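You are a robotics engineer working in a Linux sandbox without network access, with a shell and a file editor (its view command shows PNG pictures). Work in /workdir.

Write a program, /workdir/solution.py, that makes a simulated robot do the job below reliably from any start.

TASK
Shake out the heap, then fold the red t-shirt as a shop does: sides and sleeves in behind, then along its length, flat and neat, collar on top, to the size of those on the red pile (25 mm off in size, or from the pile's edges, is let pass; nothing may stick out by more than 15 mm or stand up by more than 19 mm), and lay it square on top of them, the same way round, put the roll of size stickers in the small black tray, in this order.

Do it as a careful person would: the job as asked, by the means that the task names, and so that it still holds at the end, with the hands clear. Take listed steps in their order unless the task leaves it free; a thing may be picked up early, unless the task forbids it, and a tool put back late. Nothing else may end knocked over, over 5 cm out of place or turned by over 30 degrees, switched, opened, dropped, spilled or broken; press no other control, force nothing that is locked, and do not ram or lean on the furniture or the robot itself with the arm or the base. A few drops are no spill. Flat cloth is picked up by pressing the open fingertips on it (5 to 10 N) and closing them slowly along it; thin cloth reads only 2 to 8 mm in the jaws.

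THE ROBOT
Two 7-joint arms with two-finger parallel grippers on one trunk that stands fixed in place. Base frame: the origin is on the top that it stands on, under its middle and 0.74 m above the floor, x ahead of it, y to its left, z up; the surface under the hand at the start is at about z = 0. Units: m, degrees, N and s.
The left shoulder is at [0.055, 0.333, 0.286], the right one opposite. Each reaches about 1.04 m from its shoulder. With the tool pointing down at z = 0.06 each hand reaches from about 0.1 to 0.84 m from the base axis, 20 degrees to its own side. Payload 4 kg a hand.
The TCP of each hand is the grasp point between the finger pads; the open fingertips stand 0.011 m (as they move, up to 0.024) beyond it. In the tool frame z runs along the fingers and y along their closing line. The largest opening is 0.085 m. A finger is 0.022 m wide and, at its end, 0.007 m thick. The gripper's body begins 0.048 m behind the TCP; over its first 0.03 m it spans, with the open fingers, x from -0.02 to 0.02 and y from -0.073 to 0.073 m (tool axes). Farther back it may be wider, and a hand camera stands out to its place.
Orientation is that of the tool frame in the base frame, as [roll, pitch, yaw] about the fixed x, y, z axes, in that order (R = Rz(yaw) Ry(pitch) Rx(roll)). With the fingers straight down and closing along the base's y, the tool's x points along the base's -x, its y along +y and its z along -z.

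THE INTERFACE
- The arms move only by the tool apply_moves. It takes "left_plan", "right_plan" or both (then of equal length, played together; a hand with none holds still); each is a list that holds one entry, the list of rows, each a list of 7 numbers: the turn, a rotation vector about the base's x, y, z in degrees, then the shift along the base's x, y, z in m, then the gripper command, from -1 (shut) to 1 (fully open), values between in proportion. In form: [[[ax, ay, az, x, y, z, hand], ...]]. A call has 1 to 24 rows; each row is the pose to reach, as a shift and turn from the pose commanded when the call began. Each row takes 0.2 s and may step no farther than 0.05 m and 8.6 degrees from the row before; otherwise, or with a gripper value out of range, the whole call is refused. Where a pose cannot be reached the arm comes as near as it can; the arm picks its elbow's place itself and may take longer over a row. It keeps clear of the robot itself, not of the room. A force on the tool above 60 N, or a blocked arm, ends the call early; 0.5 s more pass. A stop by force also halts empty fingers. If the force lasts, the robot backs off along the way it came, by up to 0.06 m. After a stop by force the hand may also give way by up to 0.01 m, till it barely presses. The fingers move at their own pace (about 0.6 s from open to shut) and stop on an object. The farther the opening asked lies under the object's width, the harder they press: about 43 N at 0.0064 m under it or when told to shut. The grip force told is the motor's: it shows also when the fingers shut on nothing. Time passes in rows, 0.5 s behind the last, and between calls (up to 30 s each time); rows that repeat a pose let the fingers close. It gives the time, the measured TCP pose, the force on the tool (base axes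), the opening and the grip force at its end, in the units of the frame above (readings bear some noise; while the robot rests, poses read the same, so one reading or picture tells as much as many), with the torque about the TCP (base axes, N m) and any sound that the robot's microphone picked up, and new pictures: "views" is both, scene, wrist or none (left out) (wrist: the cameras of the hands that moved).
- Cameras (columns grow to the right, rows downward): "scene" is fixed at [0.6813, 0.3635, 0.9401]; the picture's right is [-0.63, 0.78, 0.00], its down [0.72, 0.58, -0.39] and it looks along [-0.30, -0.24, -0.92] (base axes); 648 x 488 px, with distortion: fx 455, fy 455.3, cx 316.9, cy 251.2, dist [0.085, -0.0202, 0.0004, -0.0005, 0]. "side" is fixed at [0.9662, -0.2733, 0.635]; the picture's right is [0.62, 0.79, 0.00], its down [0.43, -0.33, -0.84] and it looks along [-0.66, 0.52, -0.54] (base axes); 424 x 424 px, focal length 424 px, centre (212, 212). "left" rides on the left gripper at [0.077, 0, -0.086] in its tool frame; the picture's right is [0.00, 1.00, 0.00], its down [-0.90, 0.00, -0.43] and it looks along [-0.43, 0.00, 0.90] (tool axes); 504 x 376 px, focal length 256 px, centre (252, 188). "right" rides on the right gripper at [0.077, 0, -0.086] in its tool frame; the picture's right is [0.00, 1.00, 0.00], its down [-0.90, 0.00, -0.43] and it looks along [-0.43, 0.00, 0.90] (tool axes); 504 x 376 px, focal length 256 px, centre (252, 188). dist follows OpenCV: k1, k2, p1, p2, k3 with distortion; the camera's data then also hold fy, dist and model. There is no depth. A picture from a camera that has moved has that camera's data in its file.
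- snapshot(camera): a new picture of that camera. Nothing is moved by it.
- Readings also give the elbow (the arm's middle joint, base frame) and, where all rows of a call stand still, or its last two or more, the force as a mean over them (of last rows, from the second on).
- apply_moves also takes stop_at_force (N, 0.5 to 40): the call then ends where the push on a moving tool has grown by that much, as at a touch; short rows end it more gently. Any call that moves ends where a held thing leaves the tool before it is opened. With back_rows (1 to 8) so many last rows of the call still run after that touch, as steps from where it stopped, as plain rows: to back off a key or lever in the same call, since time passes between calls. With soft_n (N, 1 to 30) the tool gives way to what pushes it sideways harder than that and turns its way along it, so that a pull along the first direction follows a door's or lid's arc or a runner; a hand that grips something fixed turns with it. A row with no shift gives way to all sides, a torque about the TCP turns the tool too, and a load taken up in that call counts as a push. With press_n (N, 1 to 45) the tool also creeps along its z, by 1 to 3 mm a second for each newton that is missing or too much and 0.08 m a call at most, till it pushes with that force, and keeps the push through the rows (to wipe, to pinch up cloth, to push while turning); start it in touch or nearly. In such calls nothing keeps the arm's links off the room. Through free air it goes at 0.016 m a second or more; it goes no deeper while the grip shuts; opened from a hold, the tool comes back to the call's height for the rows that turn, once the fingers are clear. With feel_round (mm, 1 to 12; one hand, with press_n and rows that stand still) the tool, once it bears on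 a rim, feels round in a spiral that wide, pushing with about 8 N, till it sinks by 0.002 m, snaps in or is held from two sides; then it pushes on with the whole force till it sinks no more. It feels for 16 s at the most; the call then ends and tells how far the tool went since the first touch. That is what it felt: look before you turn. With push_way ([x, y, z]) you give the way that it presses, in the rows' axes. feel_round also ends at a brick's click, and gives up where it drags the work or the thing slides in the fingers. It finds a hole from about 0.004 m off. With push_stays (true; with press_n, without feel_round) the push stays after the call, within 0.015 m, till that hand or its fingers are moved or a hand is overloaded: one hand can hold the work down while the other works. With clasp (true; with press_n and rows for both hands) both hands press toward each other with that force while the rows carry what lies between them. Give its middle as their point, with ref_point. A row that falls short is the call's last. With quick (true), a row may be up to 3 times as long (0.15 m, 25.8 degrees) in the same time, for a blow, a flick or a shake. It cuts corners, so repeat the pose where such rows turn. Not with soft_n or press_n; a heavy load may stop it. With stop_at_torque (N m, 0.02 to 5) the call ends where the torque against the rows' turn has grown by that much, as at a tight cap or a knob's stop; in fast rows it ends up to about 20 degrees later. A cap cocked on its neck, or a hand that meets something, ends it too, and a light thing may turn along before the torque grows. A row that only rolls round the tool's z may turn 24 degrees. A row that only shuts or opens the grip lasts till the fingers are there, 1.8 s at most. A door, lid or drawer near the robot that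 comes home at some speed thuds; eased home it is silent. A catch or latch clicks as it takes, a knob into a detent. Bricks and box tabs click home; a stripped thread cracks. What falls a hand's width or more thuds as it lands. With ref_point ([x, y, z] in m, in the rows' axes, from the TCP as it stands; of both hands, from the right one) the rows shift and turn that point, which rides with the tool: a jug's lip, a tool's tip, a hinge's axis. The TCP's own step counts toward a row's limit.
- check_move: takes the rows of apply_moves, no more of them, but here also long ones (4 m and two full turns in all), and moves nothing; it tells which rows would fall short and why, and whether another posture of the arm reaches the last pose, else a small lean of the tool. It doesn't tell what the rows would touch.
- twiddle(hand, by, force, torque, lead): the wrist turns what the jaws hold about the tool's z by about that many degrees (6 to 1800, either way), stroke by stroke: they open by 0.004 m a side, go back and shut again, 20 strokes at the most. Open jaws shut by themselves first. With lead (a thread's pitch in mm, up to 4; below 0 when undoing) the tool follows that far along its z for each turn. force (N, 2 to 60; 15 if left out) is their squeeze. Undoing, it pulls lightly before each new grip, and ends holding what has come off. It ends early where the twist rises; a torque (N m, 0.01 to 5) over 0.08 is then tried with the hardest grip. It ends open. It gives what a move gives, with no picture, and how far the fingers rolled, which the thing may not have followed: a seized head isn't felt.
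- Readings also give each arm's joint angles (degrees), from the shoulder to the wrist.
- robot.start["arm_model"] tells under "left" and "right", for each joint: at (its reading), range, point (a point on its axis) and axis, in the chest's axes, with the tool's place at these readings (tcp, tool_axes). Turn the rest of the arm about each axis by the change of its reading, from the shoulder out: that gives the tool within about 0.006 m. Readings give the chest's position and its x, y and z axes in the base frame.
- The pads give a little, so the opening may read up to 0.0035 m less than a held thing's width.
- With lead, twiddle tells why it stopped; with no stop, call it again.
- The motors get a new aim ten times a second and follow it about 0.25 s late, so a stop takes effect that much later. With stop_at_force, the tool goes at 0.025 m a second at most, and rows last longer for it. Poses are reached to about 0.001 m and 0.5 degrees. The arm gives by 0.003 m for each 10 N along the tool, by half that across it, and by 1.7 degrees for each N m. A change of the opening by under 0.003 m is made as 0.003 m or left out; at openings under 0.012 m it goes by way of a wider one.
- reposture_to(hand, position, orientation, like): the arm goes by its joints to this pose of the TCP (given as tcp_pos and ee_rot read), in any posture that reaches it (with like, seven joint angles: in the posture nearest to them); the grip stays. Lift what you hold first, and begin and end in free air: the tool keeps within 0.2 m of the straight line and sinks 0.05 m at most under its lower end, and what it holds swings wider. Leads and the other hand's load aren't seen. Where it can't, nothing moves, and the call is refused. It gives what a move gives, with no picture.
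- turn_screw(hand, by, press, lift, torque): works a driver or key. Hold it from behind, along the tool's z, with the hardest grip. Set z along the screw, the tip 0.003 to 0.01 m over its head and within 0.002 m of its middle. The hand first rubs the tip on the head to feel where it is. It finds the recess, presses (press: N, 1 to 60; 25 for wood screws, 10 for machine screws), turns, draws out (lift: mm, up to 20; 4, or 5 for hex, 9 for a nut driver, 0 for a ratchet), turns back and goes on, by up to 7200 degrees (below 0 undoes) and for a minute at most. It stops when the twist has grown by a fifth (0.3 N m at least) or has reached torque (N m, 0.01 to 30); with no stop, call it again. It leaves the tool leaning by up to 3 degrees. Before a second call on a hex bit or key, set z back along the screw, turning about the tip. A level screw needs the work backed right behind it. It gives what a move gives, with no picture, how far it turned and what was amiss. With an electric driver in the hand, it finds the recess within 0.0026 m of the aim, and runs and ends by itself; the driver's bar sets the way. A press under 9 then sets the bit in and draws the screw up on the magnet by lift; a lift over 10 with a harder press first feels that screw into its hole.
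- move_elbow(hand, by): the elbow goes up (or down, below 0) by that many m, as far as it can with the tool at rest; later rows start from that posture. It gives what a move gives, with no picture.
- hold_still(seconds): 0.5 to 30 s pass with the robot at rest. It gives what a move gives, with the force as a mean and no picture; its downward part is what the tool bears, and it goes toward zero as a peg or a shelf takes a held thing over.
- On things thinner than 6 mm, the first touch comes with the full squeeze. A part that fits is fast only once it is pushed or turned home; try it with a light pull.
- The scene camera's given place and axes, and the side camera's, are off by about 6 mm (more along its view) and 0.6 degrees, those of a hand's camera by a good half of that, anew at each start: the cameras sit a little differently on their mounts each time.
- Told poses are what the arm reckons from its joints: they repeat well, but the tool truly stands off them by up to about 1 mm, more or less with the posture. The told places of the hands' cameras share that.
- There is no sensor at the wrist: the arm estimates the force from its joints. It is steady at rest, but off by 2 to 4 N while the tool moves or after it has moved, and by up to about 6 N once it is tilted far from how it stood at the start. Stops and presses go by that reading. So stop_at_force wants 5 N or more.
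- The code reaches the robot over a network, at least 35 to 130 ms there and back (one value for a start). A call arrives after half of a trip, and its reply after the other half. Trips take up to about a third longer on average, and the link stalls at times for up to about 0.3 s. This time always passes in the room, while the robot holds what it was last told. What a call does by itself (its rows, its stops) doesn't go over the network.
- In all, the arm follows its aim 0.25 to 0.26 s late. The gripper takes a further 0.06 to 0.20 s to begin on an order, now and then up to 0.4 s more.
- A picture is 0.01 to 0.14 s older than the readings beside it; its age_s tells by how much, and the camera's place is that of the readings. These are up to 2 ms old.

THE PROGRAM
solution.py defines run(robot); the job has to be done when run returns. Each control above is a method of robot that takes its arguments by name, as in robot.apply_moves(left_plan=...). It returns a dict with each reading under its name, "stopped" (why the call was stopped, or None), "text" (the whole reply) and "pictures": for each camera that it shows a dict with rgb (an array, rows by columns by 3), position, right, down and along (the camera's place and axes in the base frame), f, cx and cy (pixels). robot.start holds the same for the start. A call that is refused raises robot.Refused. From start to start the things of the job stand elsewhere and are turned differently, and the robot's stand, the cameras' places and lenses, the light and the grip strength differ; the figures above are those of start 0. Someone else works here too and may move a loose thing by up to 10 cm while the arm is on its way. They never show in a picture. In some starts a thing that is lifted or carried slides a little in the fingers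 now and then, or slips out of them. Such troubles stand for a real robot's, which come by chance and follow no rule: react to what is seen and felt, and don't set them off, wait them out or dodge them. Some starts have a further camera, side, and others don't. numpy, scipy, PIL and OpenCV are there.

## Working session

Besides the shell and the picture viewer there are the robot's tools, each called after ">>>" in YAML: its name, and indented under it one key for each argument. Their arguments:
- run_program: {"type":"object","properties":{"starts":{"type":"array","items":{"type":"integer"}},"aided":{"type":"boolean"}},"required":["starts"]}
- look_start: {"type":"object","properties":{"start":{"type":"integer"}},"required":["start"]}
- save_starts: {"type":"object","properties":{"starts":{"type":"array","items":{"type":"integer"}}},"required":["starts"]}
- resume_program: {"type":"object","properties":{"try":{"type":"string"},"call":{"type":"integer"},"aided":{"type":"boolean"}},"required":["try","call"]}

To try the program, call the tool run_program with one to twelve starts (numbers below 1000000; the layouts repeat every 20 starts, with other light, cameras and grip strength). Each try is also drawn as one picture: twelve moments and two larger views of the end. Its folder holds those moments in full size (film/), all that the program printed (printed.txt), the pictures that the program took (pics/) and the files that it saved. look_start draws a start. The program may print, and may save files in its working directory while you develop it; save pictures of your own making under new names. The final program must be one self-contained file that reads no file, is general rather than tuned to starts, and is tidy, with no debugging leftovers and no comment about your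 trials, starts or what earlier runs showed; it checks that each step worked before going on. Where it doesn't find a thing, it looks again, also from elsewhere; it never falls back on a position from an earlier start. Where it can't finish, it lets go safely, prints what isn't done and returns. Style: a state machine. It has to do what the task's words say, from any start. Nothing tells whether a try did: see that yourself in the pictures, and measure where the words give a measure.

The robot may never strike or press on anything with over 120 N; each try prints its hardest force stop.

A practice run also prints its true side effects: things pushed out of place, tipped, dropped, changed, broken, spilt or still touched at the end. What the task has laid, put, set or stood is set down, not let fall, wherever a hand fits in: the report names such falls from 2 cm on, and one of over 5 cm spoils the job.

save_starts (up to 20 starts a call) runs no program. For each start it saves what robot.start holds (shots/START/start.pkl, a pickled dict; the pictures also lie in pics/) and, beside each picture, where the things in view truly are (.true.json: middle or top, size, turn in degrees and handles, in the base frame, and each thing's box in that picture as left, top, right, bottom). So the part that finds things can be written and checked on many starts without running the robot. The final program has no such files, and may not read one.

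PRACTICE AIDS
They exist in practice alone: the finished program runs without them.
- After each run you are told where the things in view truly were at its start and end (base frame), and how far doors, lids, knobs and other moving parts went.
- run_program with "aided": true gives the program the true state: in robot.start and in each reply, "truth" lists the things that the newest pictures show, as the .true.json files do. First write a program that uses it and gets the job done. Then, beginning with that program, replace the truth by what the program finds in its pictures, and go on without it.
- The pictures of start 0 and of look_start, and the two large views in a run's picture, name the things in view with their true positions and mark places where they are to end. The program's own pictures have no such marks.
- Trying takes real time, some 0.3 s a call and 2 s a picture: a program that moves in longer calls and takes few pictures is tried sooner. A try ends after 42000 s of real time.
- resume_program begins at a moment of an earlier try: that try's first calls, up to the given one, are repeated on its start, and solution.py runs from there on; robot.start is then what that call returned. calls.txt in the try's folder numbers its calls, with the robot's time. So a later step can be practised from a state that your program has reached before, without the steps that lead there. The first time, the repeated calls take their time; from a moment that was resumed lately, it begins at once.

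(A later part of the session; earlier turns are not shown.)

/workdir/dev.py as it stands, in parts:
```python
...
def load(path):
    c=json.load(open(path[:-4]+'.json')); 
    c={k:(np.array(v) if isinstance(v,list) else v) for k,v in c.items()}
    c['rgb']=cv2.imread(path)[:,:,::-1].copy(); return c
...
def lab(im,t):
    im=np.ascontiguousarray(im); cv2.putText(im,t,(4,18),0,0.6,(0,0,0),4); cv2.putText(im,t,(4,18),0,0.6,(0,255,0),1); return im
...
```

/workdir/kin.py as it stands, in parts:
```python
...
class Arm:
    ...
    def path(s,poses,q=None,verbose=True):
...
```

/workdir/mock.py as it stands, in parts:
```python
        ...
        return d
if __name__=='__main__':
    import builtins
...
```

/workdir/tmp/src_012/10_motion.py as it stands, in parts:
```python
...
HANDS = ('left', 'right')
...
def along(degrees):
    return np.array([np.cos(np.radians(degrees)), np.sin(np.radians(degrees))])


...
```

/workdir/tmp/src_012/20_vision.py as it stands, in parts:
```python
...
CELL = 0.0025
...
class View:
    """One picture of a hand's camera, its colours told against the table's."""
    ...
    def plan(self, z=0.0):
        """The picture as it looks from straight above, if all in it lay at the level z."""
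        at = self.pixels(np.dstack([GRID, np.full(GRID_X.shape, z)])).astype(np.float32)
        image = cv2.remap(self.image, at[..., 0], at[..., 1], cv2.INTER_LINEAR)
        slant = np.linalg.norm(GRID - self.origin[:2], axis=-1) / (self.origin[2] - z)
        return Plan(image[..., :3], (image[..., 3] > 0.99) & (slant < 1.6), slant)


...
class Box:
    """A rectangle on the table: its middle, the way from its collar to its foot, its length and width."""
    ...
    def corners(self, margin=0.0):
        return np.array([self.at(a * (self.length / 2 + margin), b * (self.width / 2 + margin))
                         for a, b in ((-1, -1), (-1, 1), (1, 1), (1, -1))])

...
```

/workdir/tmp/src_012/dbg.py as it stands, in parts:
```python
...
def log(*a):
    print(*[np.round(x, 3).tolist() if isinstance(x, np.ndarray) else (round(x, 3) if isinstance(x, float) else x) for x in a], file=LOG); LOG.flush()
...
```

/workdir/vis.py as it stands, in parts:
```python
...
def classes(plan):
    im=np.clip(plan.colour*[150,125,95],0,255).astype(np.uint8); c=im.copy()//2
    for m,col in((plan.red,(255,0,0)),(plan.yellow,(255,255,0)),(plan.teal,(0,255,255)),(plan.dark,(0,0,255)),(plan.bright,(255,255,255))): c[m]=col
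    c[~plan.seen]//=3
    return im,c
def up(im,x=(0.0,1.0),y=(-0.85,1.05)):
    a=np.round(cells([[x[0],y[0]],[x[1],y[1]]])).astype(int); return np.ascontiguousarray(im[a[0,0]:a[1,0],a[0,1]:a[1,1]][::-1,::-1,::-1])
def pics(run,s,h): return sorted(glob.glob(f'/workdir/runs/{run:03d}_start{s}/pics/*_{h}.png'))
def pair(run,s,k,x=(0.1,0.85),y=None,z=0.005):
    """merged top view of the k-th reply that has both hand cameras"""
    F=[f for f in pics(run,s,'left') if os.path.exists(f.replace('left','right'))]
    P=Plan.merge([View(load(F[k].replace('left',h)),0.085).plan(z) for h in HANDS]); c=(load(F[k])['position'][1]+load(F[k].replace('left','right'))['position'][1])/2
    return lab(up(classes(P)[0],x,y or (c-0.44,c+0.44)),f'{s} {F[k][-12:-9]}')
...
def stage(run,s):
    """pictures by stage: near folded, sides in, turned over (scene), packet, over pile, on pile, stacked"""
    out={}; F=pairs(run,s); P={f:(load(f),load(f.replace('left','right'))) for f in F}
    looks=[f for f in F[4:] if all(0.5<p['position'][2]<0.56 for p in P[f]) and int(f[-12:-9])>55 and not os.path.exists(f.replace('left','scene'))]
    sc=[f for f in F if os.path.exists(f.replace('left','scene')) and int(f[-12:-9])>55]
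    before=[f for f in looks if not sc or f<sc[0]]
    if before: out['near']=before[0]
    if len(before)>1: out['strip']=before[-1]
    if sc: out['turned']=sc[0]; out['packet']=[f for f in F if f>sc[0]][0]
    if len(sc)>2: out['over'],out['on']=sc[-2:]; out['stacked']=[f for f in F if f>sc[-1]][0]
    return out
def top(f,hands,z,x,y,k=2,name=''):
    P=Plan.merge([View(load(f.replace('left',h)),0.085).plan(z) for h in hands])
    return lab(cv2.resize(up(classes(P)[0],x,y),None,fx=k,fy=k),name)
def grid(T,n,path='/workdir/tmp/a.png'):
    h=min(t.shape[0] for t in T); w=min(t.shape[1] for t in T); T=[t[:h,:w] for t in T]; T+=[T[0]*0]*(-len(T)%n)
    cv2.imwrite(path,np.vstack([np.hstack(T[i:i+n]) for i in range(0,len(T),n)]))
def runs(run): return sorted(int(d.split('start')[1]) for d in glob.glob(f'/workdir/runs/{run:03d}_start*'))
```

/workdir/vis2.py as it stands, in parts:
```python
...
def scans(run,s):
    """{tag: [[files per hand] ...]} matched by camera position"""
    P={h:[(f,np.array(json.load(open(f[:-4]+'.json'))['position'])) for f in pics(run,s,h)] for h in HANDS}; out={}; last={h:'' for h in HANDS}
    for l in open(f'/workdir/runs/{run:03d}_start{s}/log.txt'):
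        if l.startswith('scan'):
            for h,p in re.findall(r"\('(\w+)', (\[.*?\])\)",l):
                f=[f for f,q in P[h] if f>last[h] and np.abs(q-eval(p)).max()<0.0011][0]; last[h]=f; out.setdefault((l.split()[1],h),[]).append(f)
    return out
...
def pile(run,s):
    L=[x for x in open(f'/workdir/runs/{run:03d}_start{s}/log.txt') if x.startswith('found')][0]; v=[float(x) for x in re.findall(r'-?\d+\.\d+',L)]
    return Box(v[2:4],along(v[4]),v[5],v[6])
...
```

>>> run_program:
  starts: [2,4,5,6,7,10,13,15,16,17,18,19]
  aided: true

```text
start 2: the program ran to its end; ended at 321 s after 81 calls; force stops 0; side effects: none; picture: runs/012_start2/film.png
truly, at the start (base frame, m): red t-shirt middle [0.506, 0.065, 0.041], its own corners (two of the hem, then the upper outer ends) [[0.601, 0.078, 0.009], [0.498, 0.043, 0.001], [0.592, 0.172, 0.008], [0.581, 0.001, 0.001]], the middle of its top edge [0.4, 0.099, 0.004], 12% lying open; roll of size stickers middle [0.67, 0.409, 0.014], turned 83.0 degrees; band tray top [0.535, 0.445, 0.004], turned -150.0 degrees; small black tray middle [0.535, 0.445, 0.013], turned -150.0 degrees; pink face towel middle [0.41, 0.716, 0.033], its own corners [[0.42, 0.684, 0.007], [0.365, 0.808, 0.027], [0.468, 0.7, 0.007], [0.384, 0.618, 0.043]], 18% lying open; towel basket middle [0.395, 0.72, 0.05], turned 90.0 degrees; folded red t-shirt middle [0.518, -0.276, 0.029], turned 72.0 degrees; folded red t-shirt middle [0.515, -0.288, 0.009], turned 69.0 degrees
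truly, at the end (base frame, m): red t-shirt middle [0.479, 0.249, 0.037], its own corners (two of the hem, then the upper outer ends) [[0.475, 0.061, 0.019], [0.379, 0.31, 0.006], [0.454, 0.189, 0.001], [0.473, 0.294, 0.004]], the middle of its top edge [0.494, 0.267, 0.003], 15% lying open; roll of size stickers middle [0.722, 0.644, 0.014], turned 83.0 degrees; band tray top [0.597, 0.699, 0.004], turned -151.0 degrees; folded red t-shirt middle [0.503, -0.259, 0.029], turned 81.0 degrees; folded red t-shirt middle [0.496, -0.27, 0.009], turned 76.0 degrees
Setback in shake: the corner of the cloth cannot be pinched.
Setback in shake: the shirt does not hang from a corner.
Setback in shake: the shirt does not hang from a corner.
Not done: the shirt does not lie folded on the pile; the roll of stickers is not in the tray; the tray is not back in its place.

start 4: the program ran to its end; ended at 339 s after 122 calls; force stops 0; side effects: none; picture: runs/012_start4/film.png
truly, at the start (base frame, m): red t-shirt middle [0.406, -0.135, 0.041], its own corners (two of the hem, then the upper outer ends) [[0.501, -0.122, 0.009], [0.398, -0.157, 0.001], [0.492, -0.028, 0.008], [0.481, -0.199, 0.001]], the middle of its top edge [0.3, -0.101, 0.004], 12% lying open; roll of size stickers middle [0.598, 0.216, 0.014], turned 114.0 degrees; band tray top [0.379, 0.248, 0.004], turned 71.0 degrees; small black tray middle [0.379, 0.248, 0.013], turned 71.0 degrees; pink face towel middle [0.31, 0.516, 0.033], its own corners [[0.32, 0.484, 0.007], [0.265, 0.608, 0.027], [0.368, 0.5, 0.007], [0.284, 0.418, 0.043]], 18% lying open; towel basket middle [0.295, 0.52, 0.05], turned 90.0 degrees; folded red t-shirt middle [0.335, -0.459, 0.029], turned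 95.0 degrees
truly, at the end (base frame, m): red t-shirt middle [0.361, -0.465, 0.052], its own corners (two of the hem, then the upper outer ends) [[0.231, -0.552, 0.041], [0.235, -0.449, 0.052], [0.348, -0.504, 0.045], [0.357, -0.43, 0.058]], the middle of its top edge [0.182, -0.482, 0.041], 27% lying open; roll of size stickers middle [0.384, 0.256, 0.018], turned 116.0 degrees; band tray top [0.381, 0.253, 0.004], turned 71.0 degrees; small black tray middle [0.381, 0.253, 0.013], turned 71.0 degrees; pink face towel middle [0.31, 0.516, 0.033], its own corners [[0.32, 0.484, 0.007], [0.265, 0.608, 0.027], [0.368, 0.5, 0.007], [0.284, 0.418, 0.043]], 18% lying open; towel basket middle [0.295, 0.52, 0.05], turned 90.0 degrees; folded red t-shirt middle [0.333, -0.461, 0.029], turned 94.0 degrees; folded red t-shirt middle [0.332, -0.468, 0.009], turned 93.0 degrees
Done.

start 5: the program ran to its end; ended at 328 s after 113 calls; force stops 0; side effects: none; picture: runs/012_start5/film.png
truly, at the start (base frame, m): red t-shirt middle [0.494, 0.195, 0.041], its own corners (two of the hem, then the upper outer ends) [[0.399, 0.182, 0.009], [0.502, 0.217, 0.001], [0.408, 0.088, 0.008], [0.419, 0.259, 0.001]], the middle of its top edge [0.6, 0.161, 0.004], 12% lying open; roll of size stickers middle [0.69, 0.504, 0.014], turned 123.0 degrees; band tray top [0.528, 0.548, 0.004], turned 90.0 degrees; small black tray middle [0.528, 0.548, 0.013], turned 90.0 degrees; folded red t-shirt middle [0.515, -0.214, 0.029], turned 92.0 degrees; folded red t-shirt middle [0.51, -0.219, 0.009], turned 89.0 degrees
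truly, at the end (base frame, m): red t-shirt middle [0.544, -0.209, 0.052], its own corners (two of the hem, then the upper outer ends) [[0.373, -0.312, 0.041], [0.404, -0.176, 0.048], [0.56, -0.263, 0.044], [0.558, -0.177, 0.049]], the middle of its top edge [0.365, -0.192, 0.041], 27% lying open; roll of size stickers middle [0.53, 0.542, 0.018], turned 123.0 degrees; band tray top [0.53, 0.545, 0.004], turned 90.0 degrees; small black tray middle [0.53, 0.545, 0.013], turned 90.0 degrees; pink face towel middle [0.41, 0.816, 0.033], its own corners [[0.42, 0.784, 0.007], [0.365, 0.908, 0.027], [0.468, 0.8, 0.007], [0.384, 0.718, 0.043]], 18% lying open; towel basket middle [0.395, 0.82, 0.05], turned 90.0 degrees; folded red t-shirt middle [0.517, -0.217, 0.029], turned 93.0 degrees; folded red t-shirt middle [0.51, -0.22, 0.009], turned 89.0 degrees
Done.

start 6: the program ran to its end; ended at 331 s after 113 calls; force stops 0; side effects: none; picture: runs/012_start6/film.png
truly, at the start (base frame, m): red t-shirt middle [0.506, -0.035, 0.041], its own corners (two of the hem, then the upper outer ends) [[0.601, -0.022, 0.009], [0.498, -0.057, 0.001], [0.592, 0.072, 0.008], [0.581, -0.099, 0.001]], the middle of its top edge [0.4, -0.001, 0.004], 12% lying open; roll of size stickers middle [0.659, 0.32, 0.014], turned 102.0 degrees; band tray top [0.494, 0.361, 0.004], turned 59.0 degrees; small black tray middle [0.494, 0.361, 0.013], turned 59.0 degrees; pink face towel middle [0.41, 0.616, 0.033], its own corners [[0.42, 0.584, 0.007], [0.365, 0.708, 0.027], [0.468, 0.6, 0.007], [0.384, 0.518, 0.043]], 18% lying open; towel basket middle [0.395, 0.62, 0.05], turned 90.0 degrees
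truly, at the end (base frame, m): red t-shirt middle [0.482, -0.41, 0.053], its own corners (two of the hem, then the upper outer ends) [[0.331, -0.452, 0.041], [0.361, -0.345, 0.047], [0.497, -0.383, 0.048], [0.535, -0.385, 0.067]], the middle of its top edge [0.302, -0.393, 0.041], 27% lying open; roll of size stickers middle [0.498, 0.356, 0.018], turned 100.0 degrees; band tray top [0.496, 0.36, 0.004], turned 59.0 degrees; small black tray middle [0.496, 0.36, 0.013], turned 59.0 degrees; pink face towel middle [0.41, 0.616, 0.033], its own corners [[0.42, 0.584, 0.007], [0.365, 0.708, 0.027], [0.468, 0.6, 0.007], [0.384, 0.518, 0.043]], 18% lying open; towel basket middle [0.395, 0.62, 0.05], turned 90.0 degrees; folded red t-shirt middle [0.466, -0.408, 0.029], turned 83.0 degrees; folded red t-shirt middle [0.461, -0.406, 0.009], turned 79.0 degrees
Done.

start 7: the program ran to its end; ended at 366 s after 123 calls; force stops 0; side effects: none; picture: runs/012_start7/film.png
truly, at the start (base frame, m): red t-shirt middle [0.494, 0.095, 0.041], its own corners (two of the hem, then the upper outer ends) [[0.399, 0.082, 0.009], [0.502, 0.117, 0.001], [0.408, -0.012, 0.008], [0.419, 0.159, 0.001]], the middle of its top edge [0.6, 0.061, 0.004], 12% lying open; roll of size stickers middle [0.665, 0.439, 0.014], turned 81.0 degrees; band tray top [0.548, 0.428, 0.004], turned -12.0 degrees; pink face towel middle [0.41, 0.716, 0.033], its own corners [[0.42, 0.684, 0.007], [0.365, 0.808, 0.027], [0.468, 0.7, 0.007], [0.384, 0.618, 0.043]], 18% lying open; towel basket middle [0.395, 0.72, 0.05], turned 90.0 degrees; small black tray middle [0.548, 0.428, 0.013], turned -12.0 degrees; folded red t-shirt middle [0.508, -0.28, 0.029], turned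 82.0 degrees
truly, at the end (base frame, m): red t-shirt middle [0.512, 0.215, 0.044], its own corners (two of the hem, then the upper outer ends) [[0.483, 0.305, 0.002], [0.498, 0.257, 0.001], [0.473, 0.291, 0.064], [0.594, 0.285, 0.027]], the middle of its top edge [0.49, 0.154, 0.053], 16% lying open; roll of size stickers middle [0.721, 0.639, 0.014], turned 84.0 degrees; band tray top [0.602, 0.698, 0.004], turned -11.0 degrees; folded red t-shirt middle [0.508, -0.28, 0.029], turned 82.0 degrees; folded red t-shirt middle [0.504, -0.28, 0.009], turned 80.0 degrees
Setback in take_shoulder: the shirt does not lie spread between a cuff and its hem.
Setback in take_shoulder: the shirt does not lie spread between a cuff and its hem.
Setback in shake: the shirt does not hang from a corner.
Setback in take_shoulder: the shirt does not lie spread between a cuff and its hem.
Not done: the shirt does not lie folded on the pile; the roll of stickers is not in the tray; the tray is not back in its place.

start 10: the program ran to its end; ended at 438 s after 169 calls; force stops 0; side effects: none; picture: runs/012_start10/film.png
truly, at the start (base frame, m): red t-shirt middle [0.506, -0.035, 0.041], its own corners (two of the hem, then the upper outer ends) [[0.601, -0.022, 0.009], [0.498, -0.057, 0.001], [0.592, 0.072, 0.008], [0.581, -0.099, 0.001]], the middle of its top edge [0.4, -0.001, 0.004], 12% lying open; roll of size stickers middle [0.652, 0.304, 0.014], turned 72.0 degrees; band tray top [0.526, 0.353, 0.004], turned 76.0 degrees; small black tray middle [0.526, 0.353, 0.013], turned 76.0 degrees; pink face towel middle [0.41, 0.616, 0.033], its own corners [[0.42, 0.584, 0.007], [0.365, 0.708, 0.027], [0.468, 0.6, 0.007], [0.384, 0.518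, 0.043]], 18% lying open; towel basket middle [0.395, 0.62, 0.05], turned 90.0 degrees
truly, at the end (base frame, m): red t-shirt middle [0.475, -0.405, 0.053], its own corners (two of the hem, then the upper outer ends) [[0.308, -0.462, 0.041], [0.356, -0.338, 0.054], [0.522, -0.414, 0.044], [0.469, -0.368, 0.055]], the middle of its top edge [0.321, -0.372, 0.041], 27% lying open; roll of size stickers middle [0.527, 0.348, 0.018], turned 67.0 degrees; band tray top [0.527, 0.35, 0.004], turned 76.0 degrees; small black tray middle [0.527, 0.35, 0.013], turned 76.0 degrees; pink face towel middle [0.41, 0.616, 0.033], its own corners [[0.42, 0.584, 0.007], [0.365, 0.708, 0.027], [0.468, 0.6, 0.007], [0.384, 0.518, 0.043]], 18% lying open; towel basket middle [0.395, 0.62, 0.05], turned 90.0 degrees; folded red t-shirt middle [0.448, -0.406, 0.029], turned 83.0 degrees; folded red t-shirt middle [0.444, -0.406, 0.009], turned 80.0 degrees
Setback in fold_far: the edge of the cloth cannot be pinched.
Setback in fold_length: the collar end has slipped from the fingers.
Setback in stack: the edge of the cloth cannot be pinched.
Done.

start 13: the program ran to its end; ended at 368 s after 135 calls; force stops 0; side effects: none; picture: runs/012_start13/film.png
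truly, at the start (base frame, m): red t-shirt middle [0.506, -0.035, 0.041], its own corners (two of the hem, then the upper outer ends) [[0.601, -0.022, 0.009], [0.498, -0.057, 0.001], [0.592, 0.072, 0.008], [0.581, -0.099, 0.001]], the middle of its top edge [0.4, -0.001, 0.004], 12% lying open; roll of size stickers middle [0.693, 0.326, 0.014], turned 105.0 degrees; band tray top [0.516, 0.354, 0.004], turned 93.0 degrees; small black tray middle [0.516, 0.354, 0.013], turned 93.0 degrees; pink face towel middle [0.41, 0.616, 0.033], its own corners [[0.42, 0.584, 0.007], [0.365, 0.708, 0.027], [0.468, 0.6, 0.007], [0.384, 0.518, 0.043]], 18% lying open; towel basket middle [0.395, 0.62, 0.05], turned 90.0 degrees; folded red t-shirt middle [0.436, -0.39, 0.029], turned 107.0 degrees
truly, at the end (base frame, m): red t-shirt middle [0.454, -0.37, 0.054], its own corners (two of the hem, then the upper outer ends) [[0.349, -0.465, 0.043], [0.334, -0.377, 0.05], [0.502, -0.371, 0.044], [0.479, -0.365, 0.055]], the middle of its top edge [0.272, -0.408, 0.041], 28% lying open; roll of size stickers middle [0.519, 0.36, 0.018], turned 105.0 degrees; band tray top [0.519, 0.357, 0.004], turned 95.0 degrees; small black tray middle [0.519, 0.357, 0.013], turned 95.0 degrees; pink face towel middle [0.41, 0.616, 0.033], its own corners [[0.42, 0.584, 0.007], [0.365, 0.708, 0.027], [0.468, 0.6, 0.007], [0.384, 0.518, 0.043]], 18% lying open; towel basket middle [0.395, 0.62, 0.05], turned 90.0 degrees; folded red t-shirt middle [0.437, -0.394, 0.029], turned 107.0 degrees; folded red t-shirt middle [0.437, -0.396, 0.009], turned 105.0 degrees
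Setback in fold_far: the edge of the cloth cannot be pinched.
Done.

start 15: the program ran to its end; ended at 323 s after 113 calls; force stops 0; side effects: none; picture: runs/012_start15/film.png
truly, at the start (base frame, m): red t-shirt middle [0.444, -0.055, 0.041], its own corners (two of the hem, then the upper outer ends) [[0.349, -0.068, 0.009], [0.452, -0.033, 0.001], [0.358, -0.162, 0.008], [0.369, 0.009, 0.001]], the middle of its top edge [0.55, -0.089, 0.004], 12% lying open; roll of size stickers middle [0.606, 0.279, 0.014], turned 51.0 degrees; band tray top [0.454, 0.291, 0.004], turned 119.0 degrees; small black tray middle [0.454, 0.291, 0.013], turned 119.0 degrees; pink face towel middle [0.36, 0.566, 0.033], its own corners [[0.37, 0.534, 0.007], [0.315, 0.658, 0.027], [0.418, 0.55, 0.007], [0.334, 0.468, 0.043]], 18% lying open; towel basket middle [0.345, 0.57, 0.05], turned 90.0 degrees; folded red t-shirt middle [0.377, -0.43, 0.029], turned 95.0 degrees
truly, at the end (base frame, m): red t-shirt middle [0.263, 0.039, 0.018], its own corners (two of the hem, then the upper outer ends) [[0.159, 0.224, 0.014], [0.222, 0.192, 0.013], [0.256, -0.001, 0.009], [0.336, 0.038, 0.013]], the middle of its top edge [0.264, 0.12, 0.041], 24% lying open; roll of size stickers middle [0.678, 0.488, 0.014], turned 52.0 degrees; band tray top [0.455, 0.289, 0.004], turned 120.0 degrees; small black tray middle [0.455, 0.289, 0.013], turned 120.0 degrees; pink face towel middle [0.36, 0.566, 0.033], its own corners [[0.37, 0.534, 0.007], [0.315, 0.658, 0.027], [0.418, 0.55, 0.007], [0.334, 0.468, 0.043]], 18% lying open; towel basket middle [0.345, 0.57, 0.05], turned 90.0 degrees; folded red t-shirt middle [0.401, -0.401, 0.029], turned 123.0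 degrees; folded red t-shirt middle [0.374, -0.443, 0.009], turned 93.0 degrees
Setback in stack: the outline of the folded shirt is not seen.
Setback in stack: the outline of the folded shirt is not seen.
Setback in stack: the outline of the folded shirt is not seen.
Not done: the shirt does not lie folded on the pile; the roll of stickers is not in the tray.

start 16: the program ran to its end; ended at 315 s after 111 calls; force stops 0; side effects: none; picture: runs/012_start16/film.png
truly, at the start (base frame, m): red t-shirt middle [0.494, -0.005, 0.041], its own corners (two of the hem, then the upper outer ends) [[0.399, -0.018, 0.009], [0.502, 0.017, 0.001], [0.408, -0.112, 0.008], [0.419, 0.059, 0.001]], the middle of its top edge [0.6, -0.039, 0.004], 12% lying open; roll of size stickers middle [0.656, 0.321, 0.014], turned 84.0 degrees; band tray top [0.496, 0.363, 0.004], turned 87.0 degrees; small black tray middle [0.496, 0.363, 0.013], turned 87.0 degrees; pink face towel middle [0.41, 0.616, 0.033], its own corners [[0.42, 0.584, 0.007], [0.365, 0.708, 0.027], [0.468, 0.6, 0.007], [0.384, 0.518, 0.043]], 18% lying open; towel basket middle [0.395, 0.62, 0.05], turned 90.0 degrees
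truly, at the end (base frame, m): red t-shirt middle [0.523, -0.399, 0.052], its own corners (two of the hem, then the upper outer ends) [[0.343, -0.473, 0.041], [0.388, -0.363, 0.054], [0.541, -0.353, 0.057], [0.611, -0.458, 0.052]], the middle of its top edge [0.347, -0.415, 0.041], 29% lying open; roll of size stickers middle [0.5, 0.359, 0.018], turned 85.0 degrees; band tray top [0.497, 0.36, 0.004], turned 86.0 degrees; small black tray middle [0.497, 0.36, 0.013], turned 86.0 degrees; pink face towel middle [0.41, 0.616, 0.033], its own corners [[0.42, 0.584, 0.007], [0.365, 0.708, 0.027], [0.468, 0.6, 0.007], [0.384, 0.518, 0.043]], 18% lying open; towel basket middle [0.395, 0.62, 0.05], turned 90.0 degrees; folded red t-shirt middle [0.501, -0.391, 0.029], turned 92.0 degrees; folded red t-shirt middle [0.497, -0.397, 0.009], turned 90.0 degrees
Done.

start 17: the program ran to its end; ended at 293 s after 100 calls; force stops 0; side effects: band tee is still touched; picture: runs/012_start17/film.png
truly, at the start (base frame, m): red t-shirt middle [0.494, 0.095, 0.041], its own corners (two of the hem, then the upper outer ends) [[0.399, 0.082, 0.009], [0.502, 0.117, 0.001], [0.408, -0.012, 0.008], [0.419, 0.159, 0.001]], the middle of its top edge [0.6, 0.061, 0.004], 12% lying open; roll of size stickers middle [0.687, 0.43, 0.014], turned 80.0 degrees; band tray top [0.509, 0.447, 0.004], turned 112.0 degrees; small black tray middle [0.509, 0.447, 0.013], turned 112.0 degrees; pink face towel middle [0.41, 0.716, 0.033], its own corners [[0.42, 0.684, 0.007], [0.365, 0.808, 0.027], [0.468, 0.7, 0.007], [0.384, 0.618, 0.043]], 18% lying open; towel basket middle [0.395, 0.72, 0.05], turned 90.0 degrees; folded red t-shirt middle [0.545, -0.275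, 0.029], turned 86.0 degrees; folded red t-shirt middle [0.54, -0.274, 0.009], turned 84.0 degrees
truly, at the end (base frame, m): red t-shirt middle [0.534, 0.225, 0.003], its own corners (two of the hem, then the upper outer ends) [[0.412, 0.588, 0.002], [0.706, 0.58, 0.002], [0.796, 0.036, -0.066], [0.556, 0.083, 0.005]], the middle of its top edge [0.485, -0.082, 0.002], 73% lying open; roll of size stickers middle [0.722, 0.646, 0.014], turned 79.0 degrees; band tray top [0.599, 0.702, 0.004], turned 112.0 degrees; folded red t-shirt middle [0.545, -0.275, 0.029], turned 86.0 degrees; folded red t-shirt middle [0.54, -0.274, 0.009], turned 84.0 degrees; pink face towel middle [0.41, 0.716, 0.033], its own corners [[0.42, 0.684, 0.007], [0.365, 0.808, 0.027], [0.468, 0.7, 0.007], [0.384, 0.618, 0.043]], 18% lying open
Setback in clear_roll: the roll was not carried.
Setback in take_shoulder: the shirt was lifted by its other sleeve.
Setback in take_shoulder: the shirt was lifted by its other sleeve.
Not done: the shirt does not lie folded on the pile; the roll of stickers is not in the tray; the tray is not back in its place.

start 18: the program ran to its end; ended at 370 s after 127 calls; force stops 0; side effects: none; picture: runs/012_start18/film.png
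truly, at the start (base frame, m): red t-shirt middle [0.394, -0.005, 0.041], its own corners (two of the hem, then the upper outer ends) [[0.299, -0.018, 0.009], [0.402, 0.017, 0.001], [0.308, -0.112, 0.008], [0.319, 0.059, 0.001]], the middle of its top edge [0.5, -0.039, 0.004], 12% lying open; roll of size stickers middle [0.551, 0.308, 0.014], turned 100.0 degrees; band tray top [0.378, 0.35, 0.004], turned 106.0 degrees; pink face towel middle [0.31, 0.616, 0.033], its own corners [[0.32, 0.584, 0.007], [0.265, 0.708, 0.027], [0.368, 0.6, 0.007], [0.284, 0.518, 0.043]], 18% lying open; towel basket middle [0.295, 0.62, 0.05], turned 90.0 degrees; small black tray middle [0.378, 0.35, 0.013], turned 106.0 degrees
truly, at the end (base frame, m): red t-shirt middle [0.373, -0.436, 0.052], its own corners (two of the hem, then the upper outer ends) [[0.228, -0.544, 0.042], [0.275, -0.442, 0.048], [0.417, -0.482, 0.048], [0.332, -0.393, 0.06]], the middle of its top edge [0.195, -0.437, 0.044], 27% lying open; roll of size stickers middle [0.38, 0.35, 0.018], turned 103.0 degrees; band tray top [0.38, 0.351, 0.004], turned 106.0 degrees; small black tray middle [0.38, 0.351, 0.013], turned 106.0 degrees; pink face towel middle [0.31, 0.616, 0.033], its own corners [[0.32, 0.584, 0.007], [0.265, 0.708, 0.027], [0.368, 0.6, 0.007], [0.284, 0.518, 0.043]], 18% lying open; towel basket middle [0.295, 0.62, 0.05], turned 90.0 degrees; folded red t-shirt middle [0.347, -0.444, 0.029], turned 94.0 degrees; folded red t-shirt middle [0.344, -0.451, 0.009], turned 93.0 degrees
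Setback in stow_roll: the roll was not carried.
Done.

start 19: the program ran to its end; ended at 357 s after 123 calls; force stops 0; side effects: none; picture: runs/012_start19/film.png
truly, at the start (base frame, m): red t-shirt middle [0.494, 0.095, 0.041], its own corners (two of the hem, then the upper outer ends) [[0.399, 0.082, 0.009], [0.502, 0.117, 0.001], [0.408, -0.012, 0.008], [0.419, 0.159, 0.001]], the middle of its top edge [0.6, 0.061, 0.004], 12% lying open; roll of size stickers middle [0.651, 0.421, 0.014], turned 77.0 degrees; band tray top [0.507, 0.457, 0.004], turned 86.0 degrees; small black tray middle [0.507, 0.457, 0.013], turned 86.0 degrees; pink face towel middle [0.41, 0.716, 0.033], its own corners [[0.42, 0.684, 0.007], [0.365, 0.808, 0.027], [0.468, 0.7, 0.007], [0.384, 0.618, 0.043]], 18% lying open; towel basket middle [0.395, 0.72, 0.05], turned 90.0 degrees
truly, at the end (base frame, m): red t-shirt middle [0.516, 0.235, 0.029], its own corners (two of the hem, then the upper outer ends) [[0.492, 0.083, 0.042], [0.485, 0.347, 0.041], [0.416, 0.274, 0.001], [0.609, 0.263, 0.001]], the middle of its top edge [0.497, 0.26, 0.002], 15% lying open; roll of size stickers middle [0.734, 0.67, 0.014], turned 55.0 degrees; band tray top [0.51, 0.461, 0.004], turned 86.0 degrees; small black tray middle [0.51, 0.461, 0.013], turned 86.0 degrees; pink face towel middle [0.41, 0.716, 0.033], its own corners [[0.42, 0.684, 0.007], [0.365, 0.808, 0.027], [0.468, 0.7, 0.007], [0.384, 0.618, 0.043]], 18% lying open; towel basket middle [0.395, 0.72, 0.05], turned 90.0 degrees; folded red t-shirt middle [0.515, -0.285, 0.029], turned 74.0 degrees; folded red t-shirt middle [0.512, -0.295, 0.009], turned 71.0 degrees
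Setback in turn_over: test.
Setback in gather: the cloth has moved.
Setback in take_shoulder: the shirt does not lie spread between a cuff and its hem.
Setback in gather: the cloth has moved.
Setback in spread: the cloth has slipped from the fingers.
Not done: the shirt does not lie folded on the pile; the roll of stickers is not in the tray.
```

```bash
cd /workdir; cat > vis3.py <<'E'
"""stage pictures of runs >= 12"""
from vis import *
def L(run,s): return open(f'/workdir/runs/{run:03d}_start{s}/log.txt').read().split('\n')
def pile(run,s):
    v=[float(x) for x in re.findall(r'-?\d+\.\d+',[x for x in L(run,s) if x.startswith('found')][0])]
    return Box(v[2:4],along(v[4]),v[5],v[6])
def shot(run,s,tag,h,k=-1):
    """the picture of hand h taken at the k-th log line with this tag"""
    ls=[l for l in L(run,s) if l.startswith(tag+' t=')]
    if not ls: return None
    F=pics(run,s,h); P=np.array([json.load(open(f[:-4]+'.json'))['position'] for f in F]); last=''
    out=[]
    for l in ls:
        tip=np.array(eval(re.search(r"\('%s', (\[.*?\])"%h[0],l).group(1))); t=float(re.search(r't=([\d.]+)',l).group(1))
        out.append((t,tip))
    t,tip=out[k]; T={int(c.split()[0]):float(c.split()[1]) for c in open(f'/workdir/runs/{run:03d}_start{s}/calls.txt') if c[0].isdigit()}
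    n=max(c for c,tt in T.items() if tt<=t+0.06); ok=[i for i,f in enumerate(F) if abs(np.linalg.norm(P[i]-tip)-0.134)<0.004]
    return F[min(ok,key=lambda i:abs(int(os.path.basename(F[i])[:3])-n*int(os.path.basename(F[-1])[:3])/max(T)))] if ok else None
def one(f,z,x,y,k,name,box=None):
    im=up(classes(View(load(f),0.085).plan(z))[0],x,y); im=cv2.resize(im,None,fx=k,fy=k,interpolation=cv2.INTER_CUBIC)
    if box: cv2.polylines(im,[np.round(np.array([[y[1]-c[1],x[1]-c[0]] for c in box.corners()])/CELL*k-k/2).astype(np.int32)],True,(0,255,0),1)
    return lab(im,name)
if __name__=='__main__':
    run,what=int(sys.argv[1]),sys.argv[2]; T=[]
    for s in (map(int,sys.argv[3:]) if len(sys.argv)>3 else runs(run)):
        if what in('strip','near') and (f:=shot(run,s,'sides in' if what=='strip' else 'near folded','left',0)):
            l,r=load(f)['position'],load(f.replace('left','right'))['position']; c=(l[1]+r[1])/2
            T.append(top(f,HANDS,0.004,(0.17,0.57) if what=='strip' else (0.17,0.8),(c-0.38,c+0.38),1.6 if what=='strip' else 1.2,str(s))); n=3 if what=='strip' else 4
        if what=='packet' and (f:=shot(run,s,'folded','left',0)):
            l=load(f)['position']; T.append(one(f,0.012,(l[0]-0.19,l[0]+0.19),(l[1]-0.22,l[1]+0.22),2.1,str(s))); n=4
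        if what=='stack' and (f:=shot(run,s,'stacked','right')):
            b=pile(run,s); p=b.middle; T.append(one(f,0.06,(p[0]-0.23,p[0]+0.23),(p[1]-0.21,p[1]+0.21),2.1,str(s),b)); n=4
    grid(T,n)
E
python3 vis3.py 12 stack; for s in 4 5 6 10 13 15 16 18; do echo "$s: $(grep '^packet\|^result' runs/012_start$s/log.txt | sed -E 's/np.float64//g; s/([0-9]\.[0-9]{3})[0-9]+/\1/g' | cut -c1-130 | tr '\n' ' ') $(grep -A1 '^stacked' runs/012_start$s/log.txt | grep -o 'top.*') $(grep -o 'real=[0-9]*' runs/012_start$s/log.txt | tail -1)"; done
```

```text
4: packet [0.316, 0.068] -88.037 0.35 0.276 sun [0.067, 0.014] -84.804 stray 0.005 ink 0.021 result (array([ 0.001, -0.008 ]), -2.195, (0.342), (0.286)) stray 0.022 ink 0.02  top 0.08 open 0.27 real=10431
5: packet [0.318, 0.137] -92.129 0.353 0.271 sun [0.067, 0.032] -88.024 stray 0.009 ink 0.02 result (array([0.003, 0.003]), 2.846, (0.351), (0.281)) stray 0.011 ink 0.021  top 0.081 open 0.27 real=9912
6: packet [0.369, 0.038] -89.925 0.345 0.271 sun [0.073, 0.006] -82.161 stray 0.001 ink 0.021 result (array([-0.004, -0.005]), 0.073, (0.349), (0.281)) stray 0.008 ink 0.02  top 0.08 open 0.27 real=9806
10: packet [0.357, 0.038] -92.266 0.347 0.276 sun [0.059, 0.024] -90.115 stray 0.006 ink 0.022 packet [0.354, 0.041] -90.401 0.351 0.271 sun [0.062, 0.024] -89.678 stray 0.005 ink 0.021 result (array([0.002, 0.006]), 0.351, (0.345), (0.280)) stray 0.012 ink 0.02  top 0.08 open 0.27 real=12495
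13: packet [0.323, 0.066] -89.449 0.347 0.259 sun [0.065, 0.021] -89.569 stray 0.005 ink 0.022 result (array([-0.001,  0.007]), 0.876, (0.344), (0.286)) stray 0.019 ink 0.02  top 0.087 open 0.28 real=10889
15:   real=9831
16: packet [0.385, 0.047] -90.112 0.343 0.274 sun [0.06, 0.013] -84.275 stray 0.006 ink 0.021 result (array([-0.002, -0.004 ]), -4.337, (0.339), (0.287)) stray 0.026 ink 0.018  top 0.081 open 0.29 real=9469
18: packet [0.294, 0.057] -85.985 0.358 0.266 sun [0.052, 0.032] -86.173 stray 0.005 ink 0.021 result (array([-0.004 , -0.000]), -0.827, (0.351), (0.271)) stray 0.012 ink 0.018  top 0.082 open 0.27 real=11064
```

View /workdir/tmp/a.png

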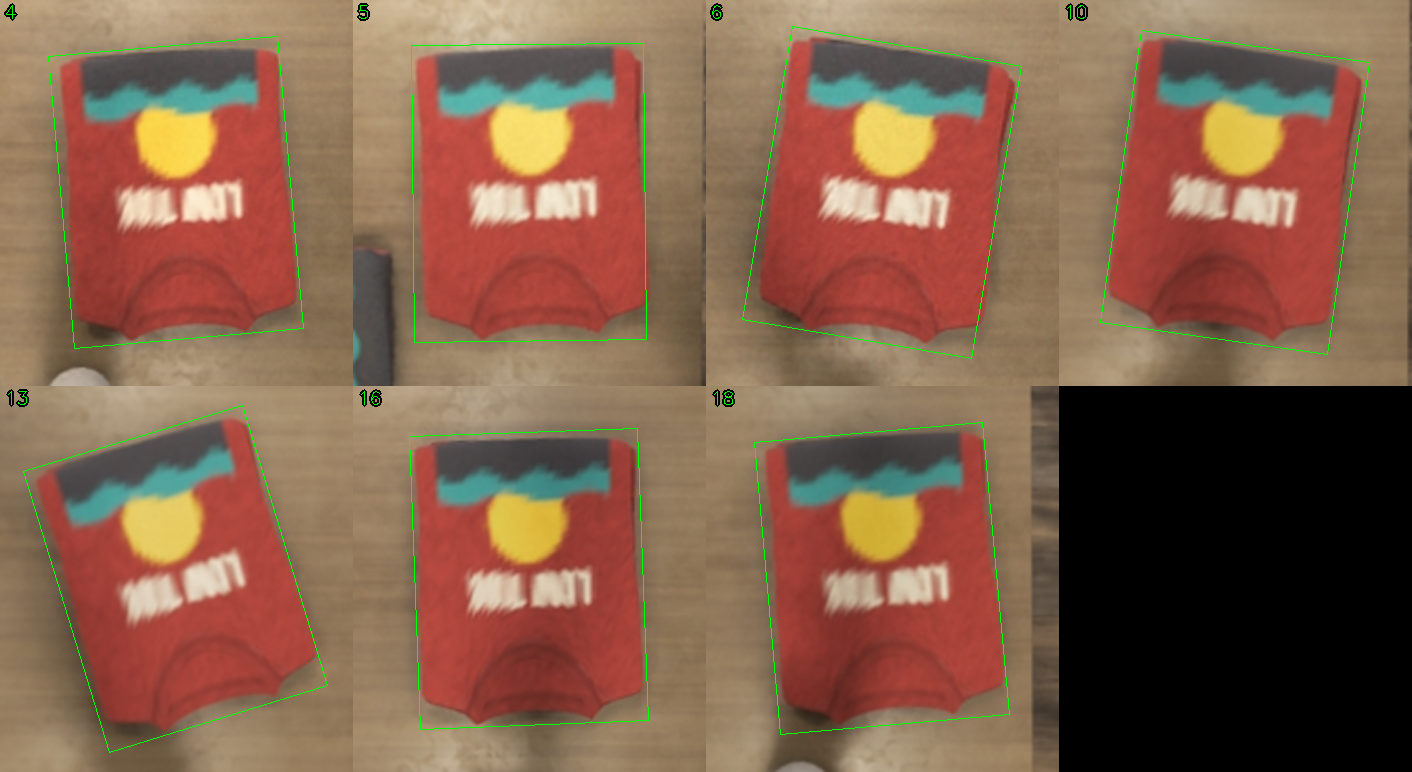

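```bash
cd /workdir; cat vis3.py; ls runs | tail -15; ls runs/012_start4/pics | tail -20
```

```text
"""stage pictures of runs >= 12"""
from vis import *
def L(run,s): return open(f'/workdir/runs/{run:03d}_start{s}/log.txt').read().split('\n')
def pile(run,s):
    v=[float(x) for x in re.findall(r'-?\d+\.\d+',[x for x in L(run,s) if x.startswith('found')][0])]
    return Box(v[2:4],along(v[4]),v[5],v[6])
def shot(run,s,tag,h,k=-1):
    """the picture of hand h taken at the k-th log line with this tag"""
    ls=[l for l in L(run,s) if l.startswith(tag+' t=')]
    if not ls: return None
    F=pics(run,s,h); P=np.array([json.load(open(f[:-4]+'.json'))['position'] for f in F]); last=''
    out=[]
    for l in ls:
        tip=np.array(eval(re.search(r"\('%s', (\[.*?\])"%h[0],l).group(1))); t=float(re.search(r't=([\d.]+)',l).group(1))
        out.append((t,tip))
    t,tip=out[k]; T={int(c.split()[0]):float(c.split()[1]) for c in open(f'/workdir/runs/{run:03d}_start{s}/calls.txt') if c[0].isdigit()}
    n=max(c for c,tt in T.items() if tt<=t+0.06); ok=[i for i,f in enumerate(F) if abs(np.linalg.norm(P[i]-tip)-0.134)<0.004]
    return F[min(ok,key=lambda i:abs(int(os.path.basename(F[i])[:3])-n*int(os.path.basename(F[-1])[:3])/max(T)))] if ok else None
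def one(f,z,x,y,k,name,box=None):
    im=up(classes(View(load(f),0.085).plan(z))[0],x,y); im=cv2.resize(im,None,fx=k,fy=k,interpolation=cv2.INTER_CUBIC)
    if box: cv2.polylines(im,[np.round(np.array([[y[1]-c[1],x[1]-c[0]] for c in box.corners()])/CELL*k-k/2).astype(np.int32)],True,(0,255,0),1)
    return lab(im,name)
if __name__=='__main__':
    run,what=int(sys.argv[1]),sys.argv[2]; T=[]
    for s in (map(int,sys.argv[3:]) if len(sys.argv)>3 else runs(run)):
        if what in('strip','near') and (f:=shot(run,s,'sides in' if what=='strip' else 'near folded','left',0)):
            l,r=load(f)['position'],load(f.replace('left','right'))['position']; c=(l[1]+r[1])/2
            T.append(top(f,HANDS,0.004,(0.17,0.57) if what=='strip' else (0.17,0.8),(c-0.38,c+0.38),1.6 if what=='strip' else 1.2,str(s))); n=3 if what=='strip' else 4
        if what=='packet' and (f:=shot(run,s,'folded','left',0)):
            l=load(f)['position']; T.append(one(f,0.012,(l[0]-0.19,l[0]+0.19),(l[1]-0.22,l[1]+0.22),2.1,str(s))); n=4
        if what=='stack' and (f:=shot(run,s,'stacked','right')):
            b=pile(run,s); p=b.middle; T.append(one(f,0.06,(p[0]-0.23,p[0]+0.23),(p[1]-0.21,p[1]+0.21),2.1,str(s),b)); n=4
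    grid(T,n)
011_start5
011_start6
011_start9
012_start10
012_start13
012_start15
012_start16
012_start17
012_start18
012_start19
012_start2
012_start4
012_start5
012_start6
012_start7
121_left.json
121_left.png
121_right.json
121_right.png
125_left.json
125_left.png
125_right.json
125_right.png
139_right.json
139_right.png
141_left.json
141_left.png
147_left.json
147_left.png
148_left.json
148_left.png
150_left.json
150_left.png
155_left.json
155_left.png
```

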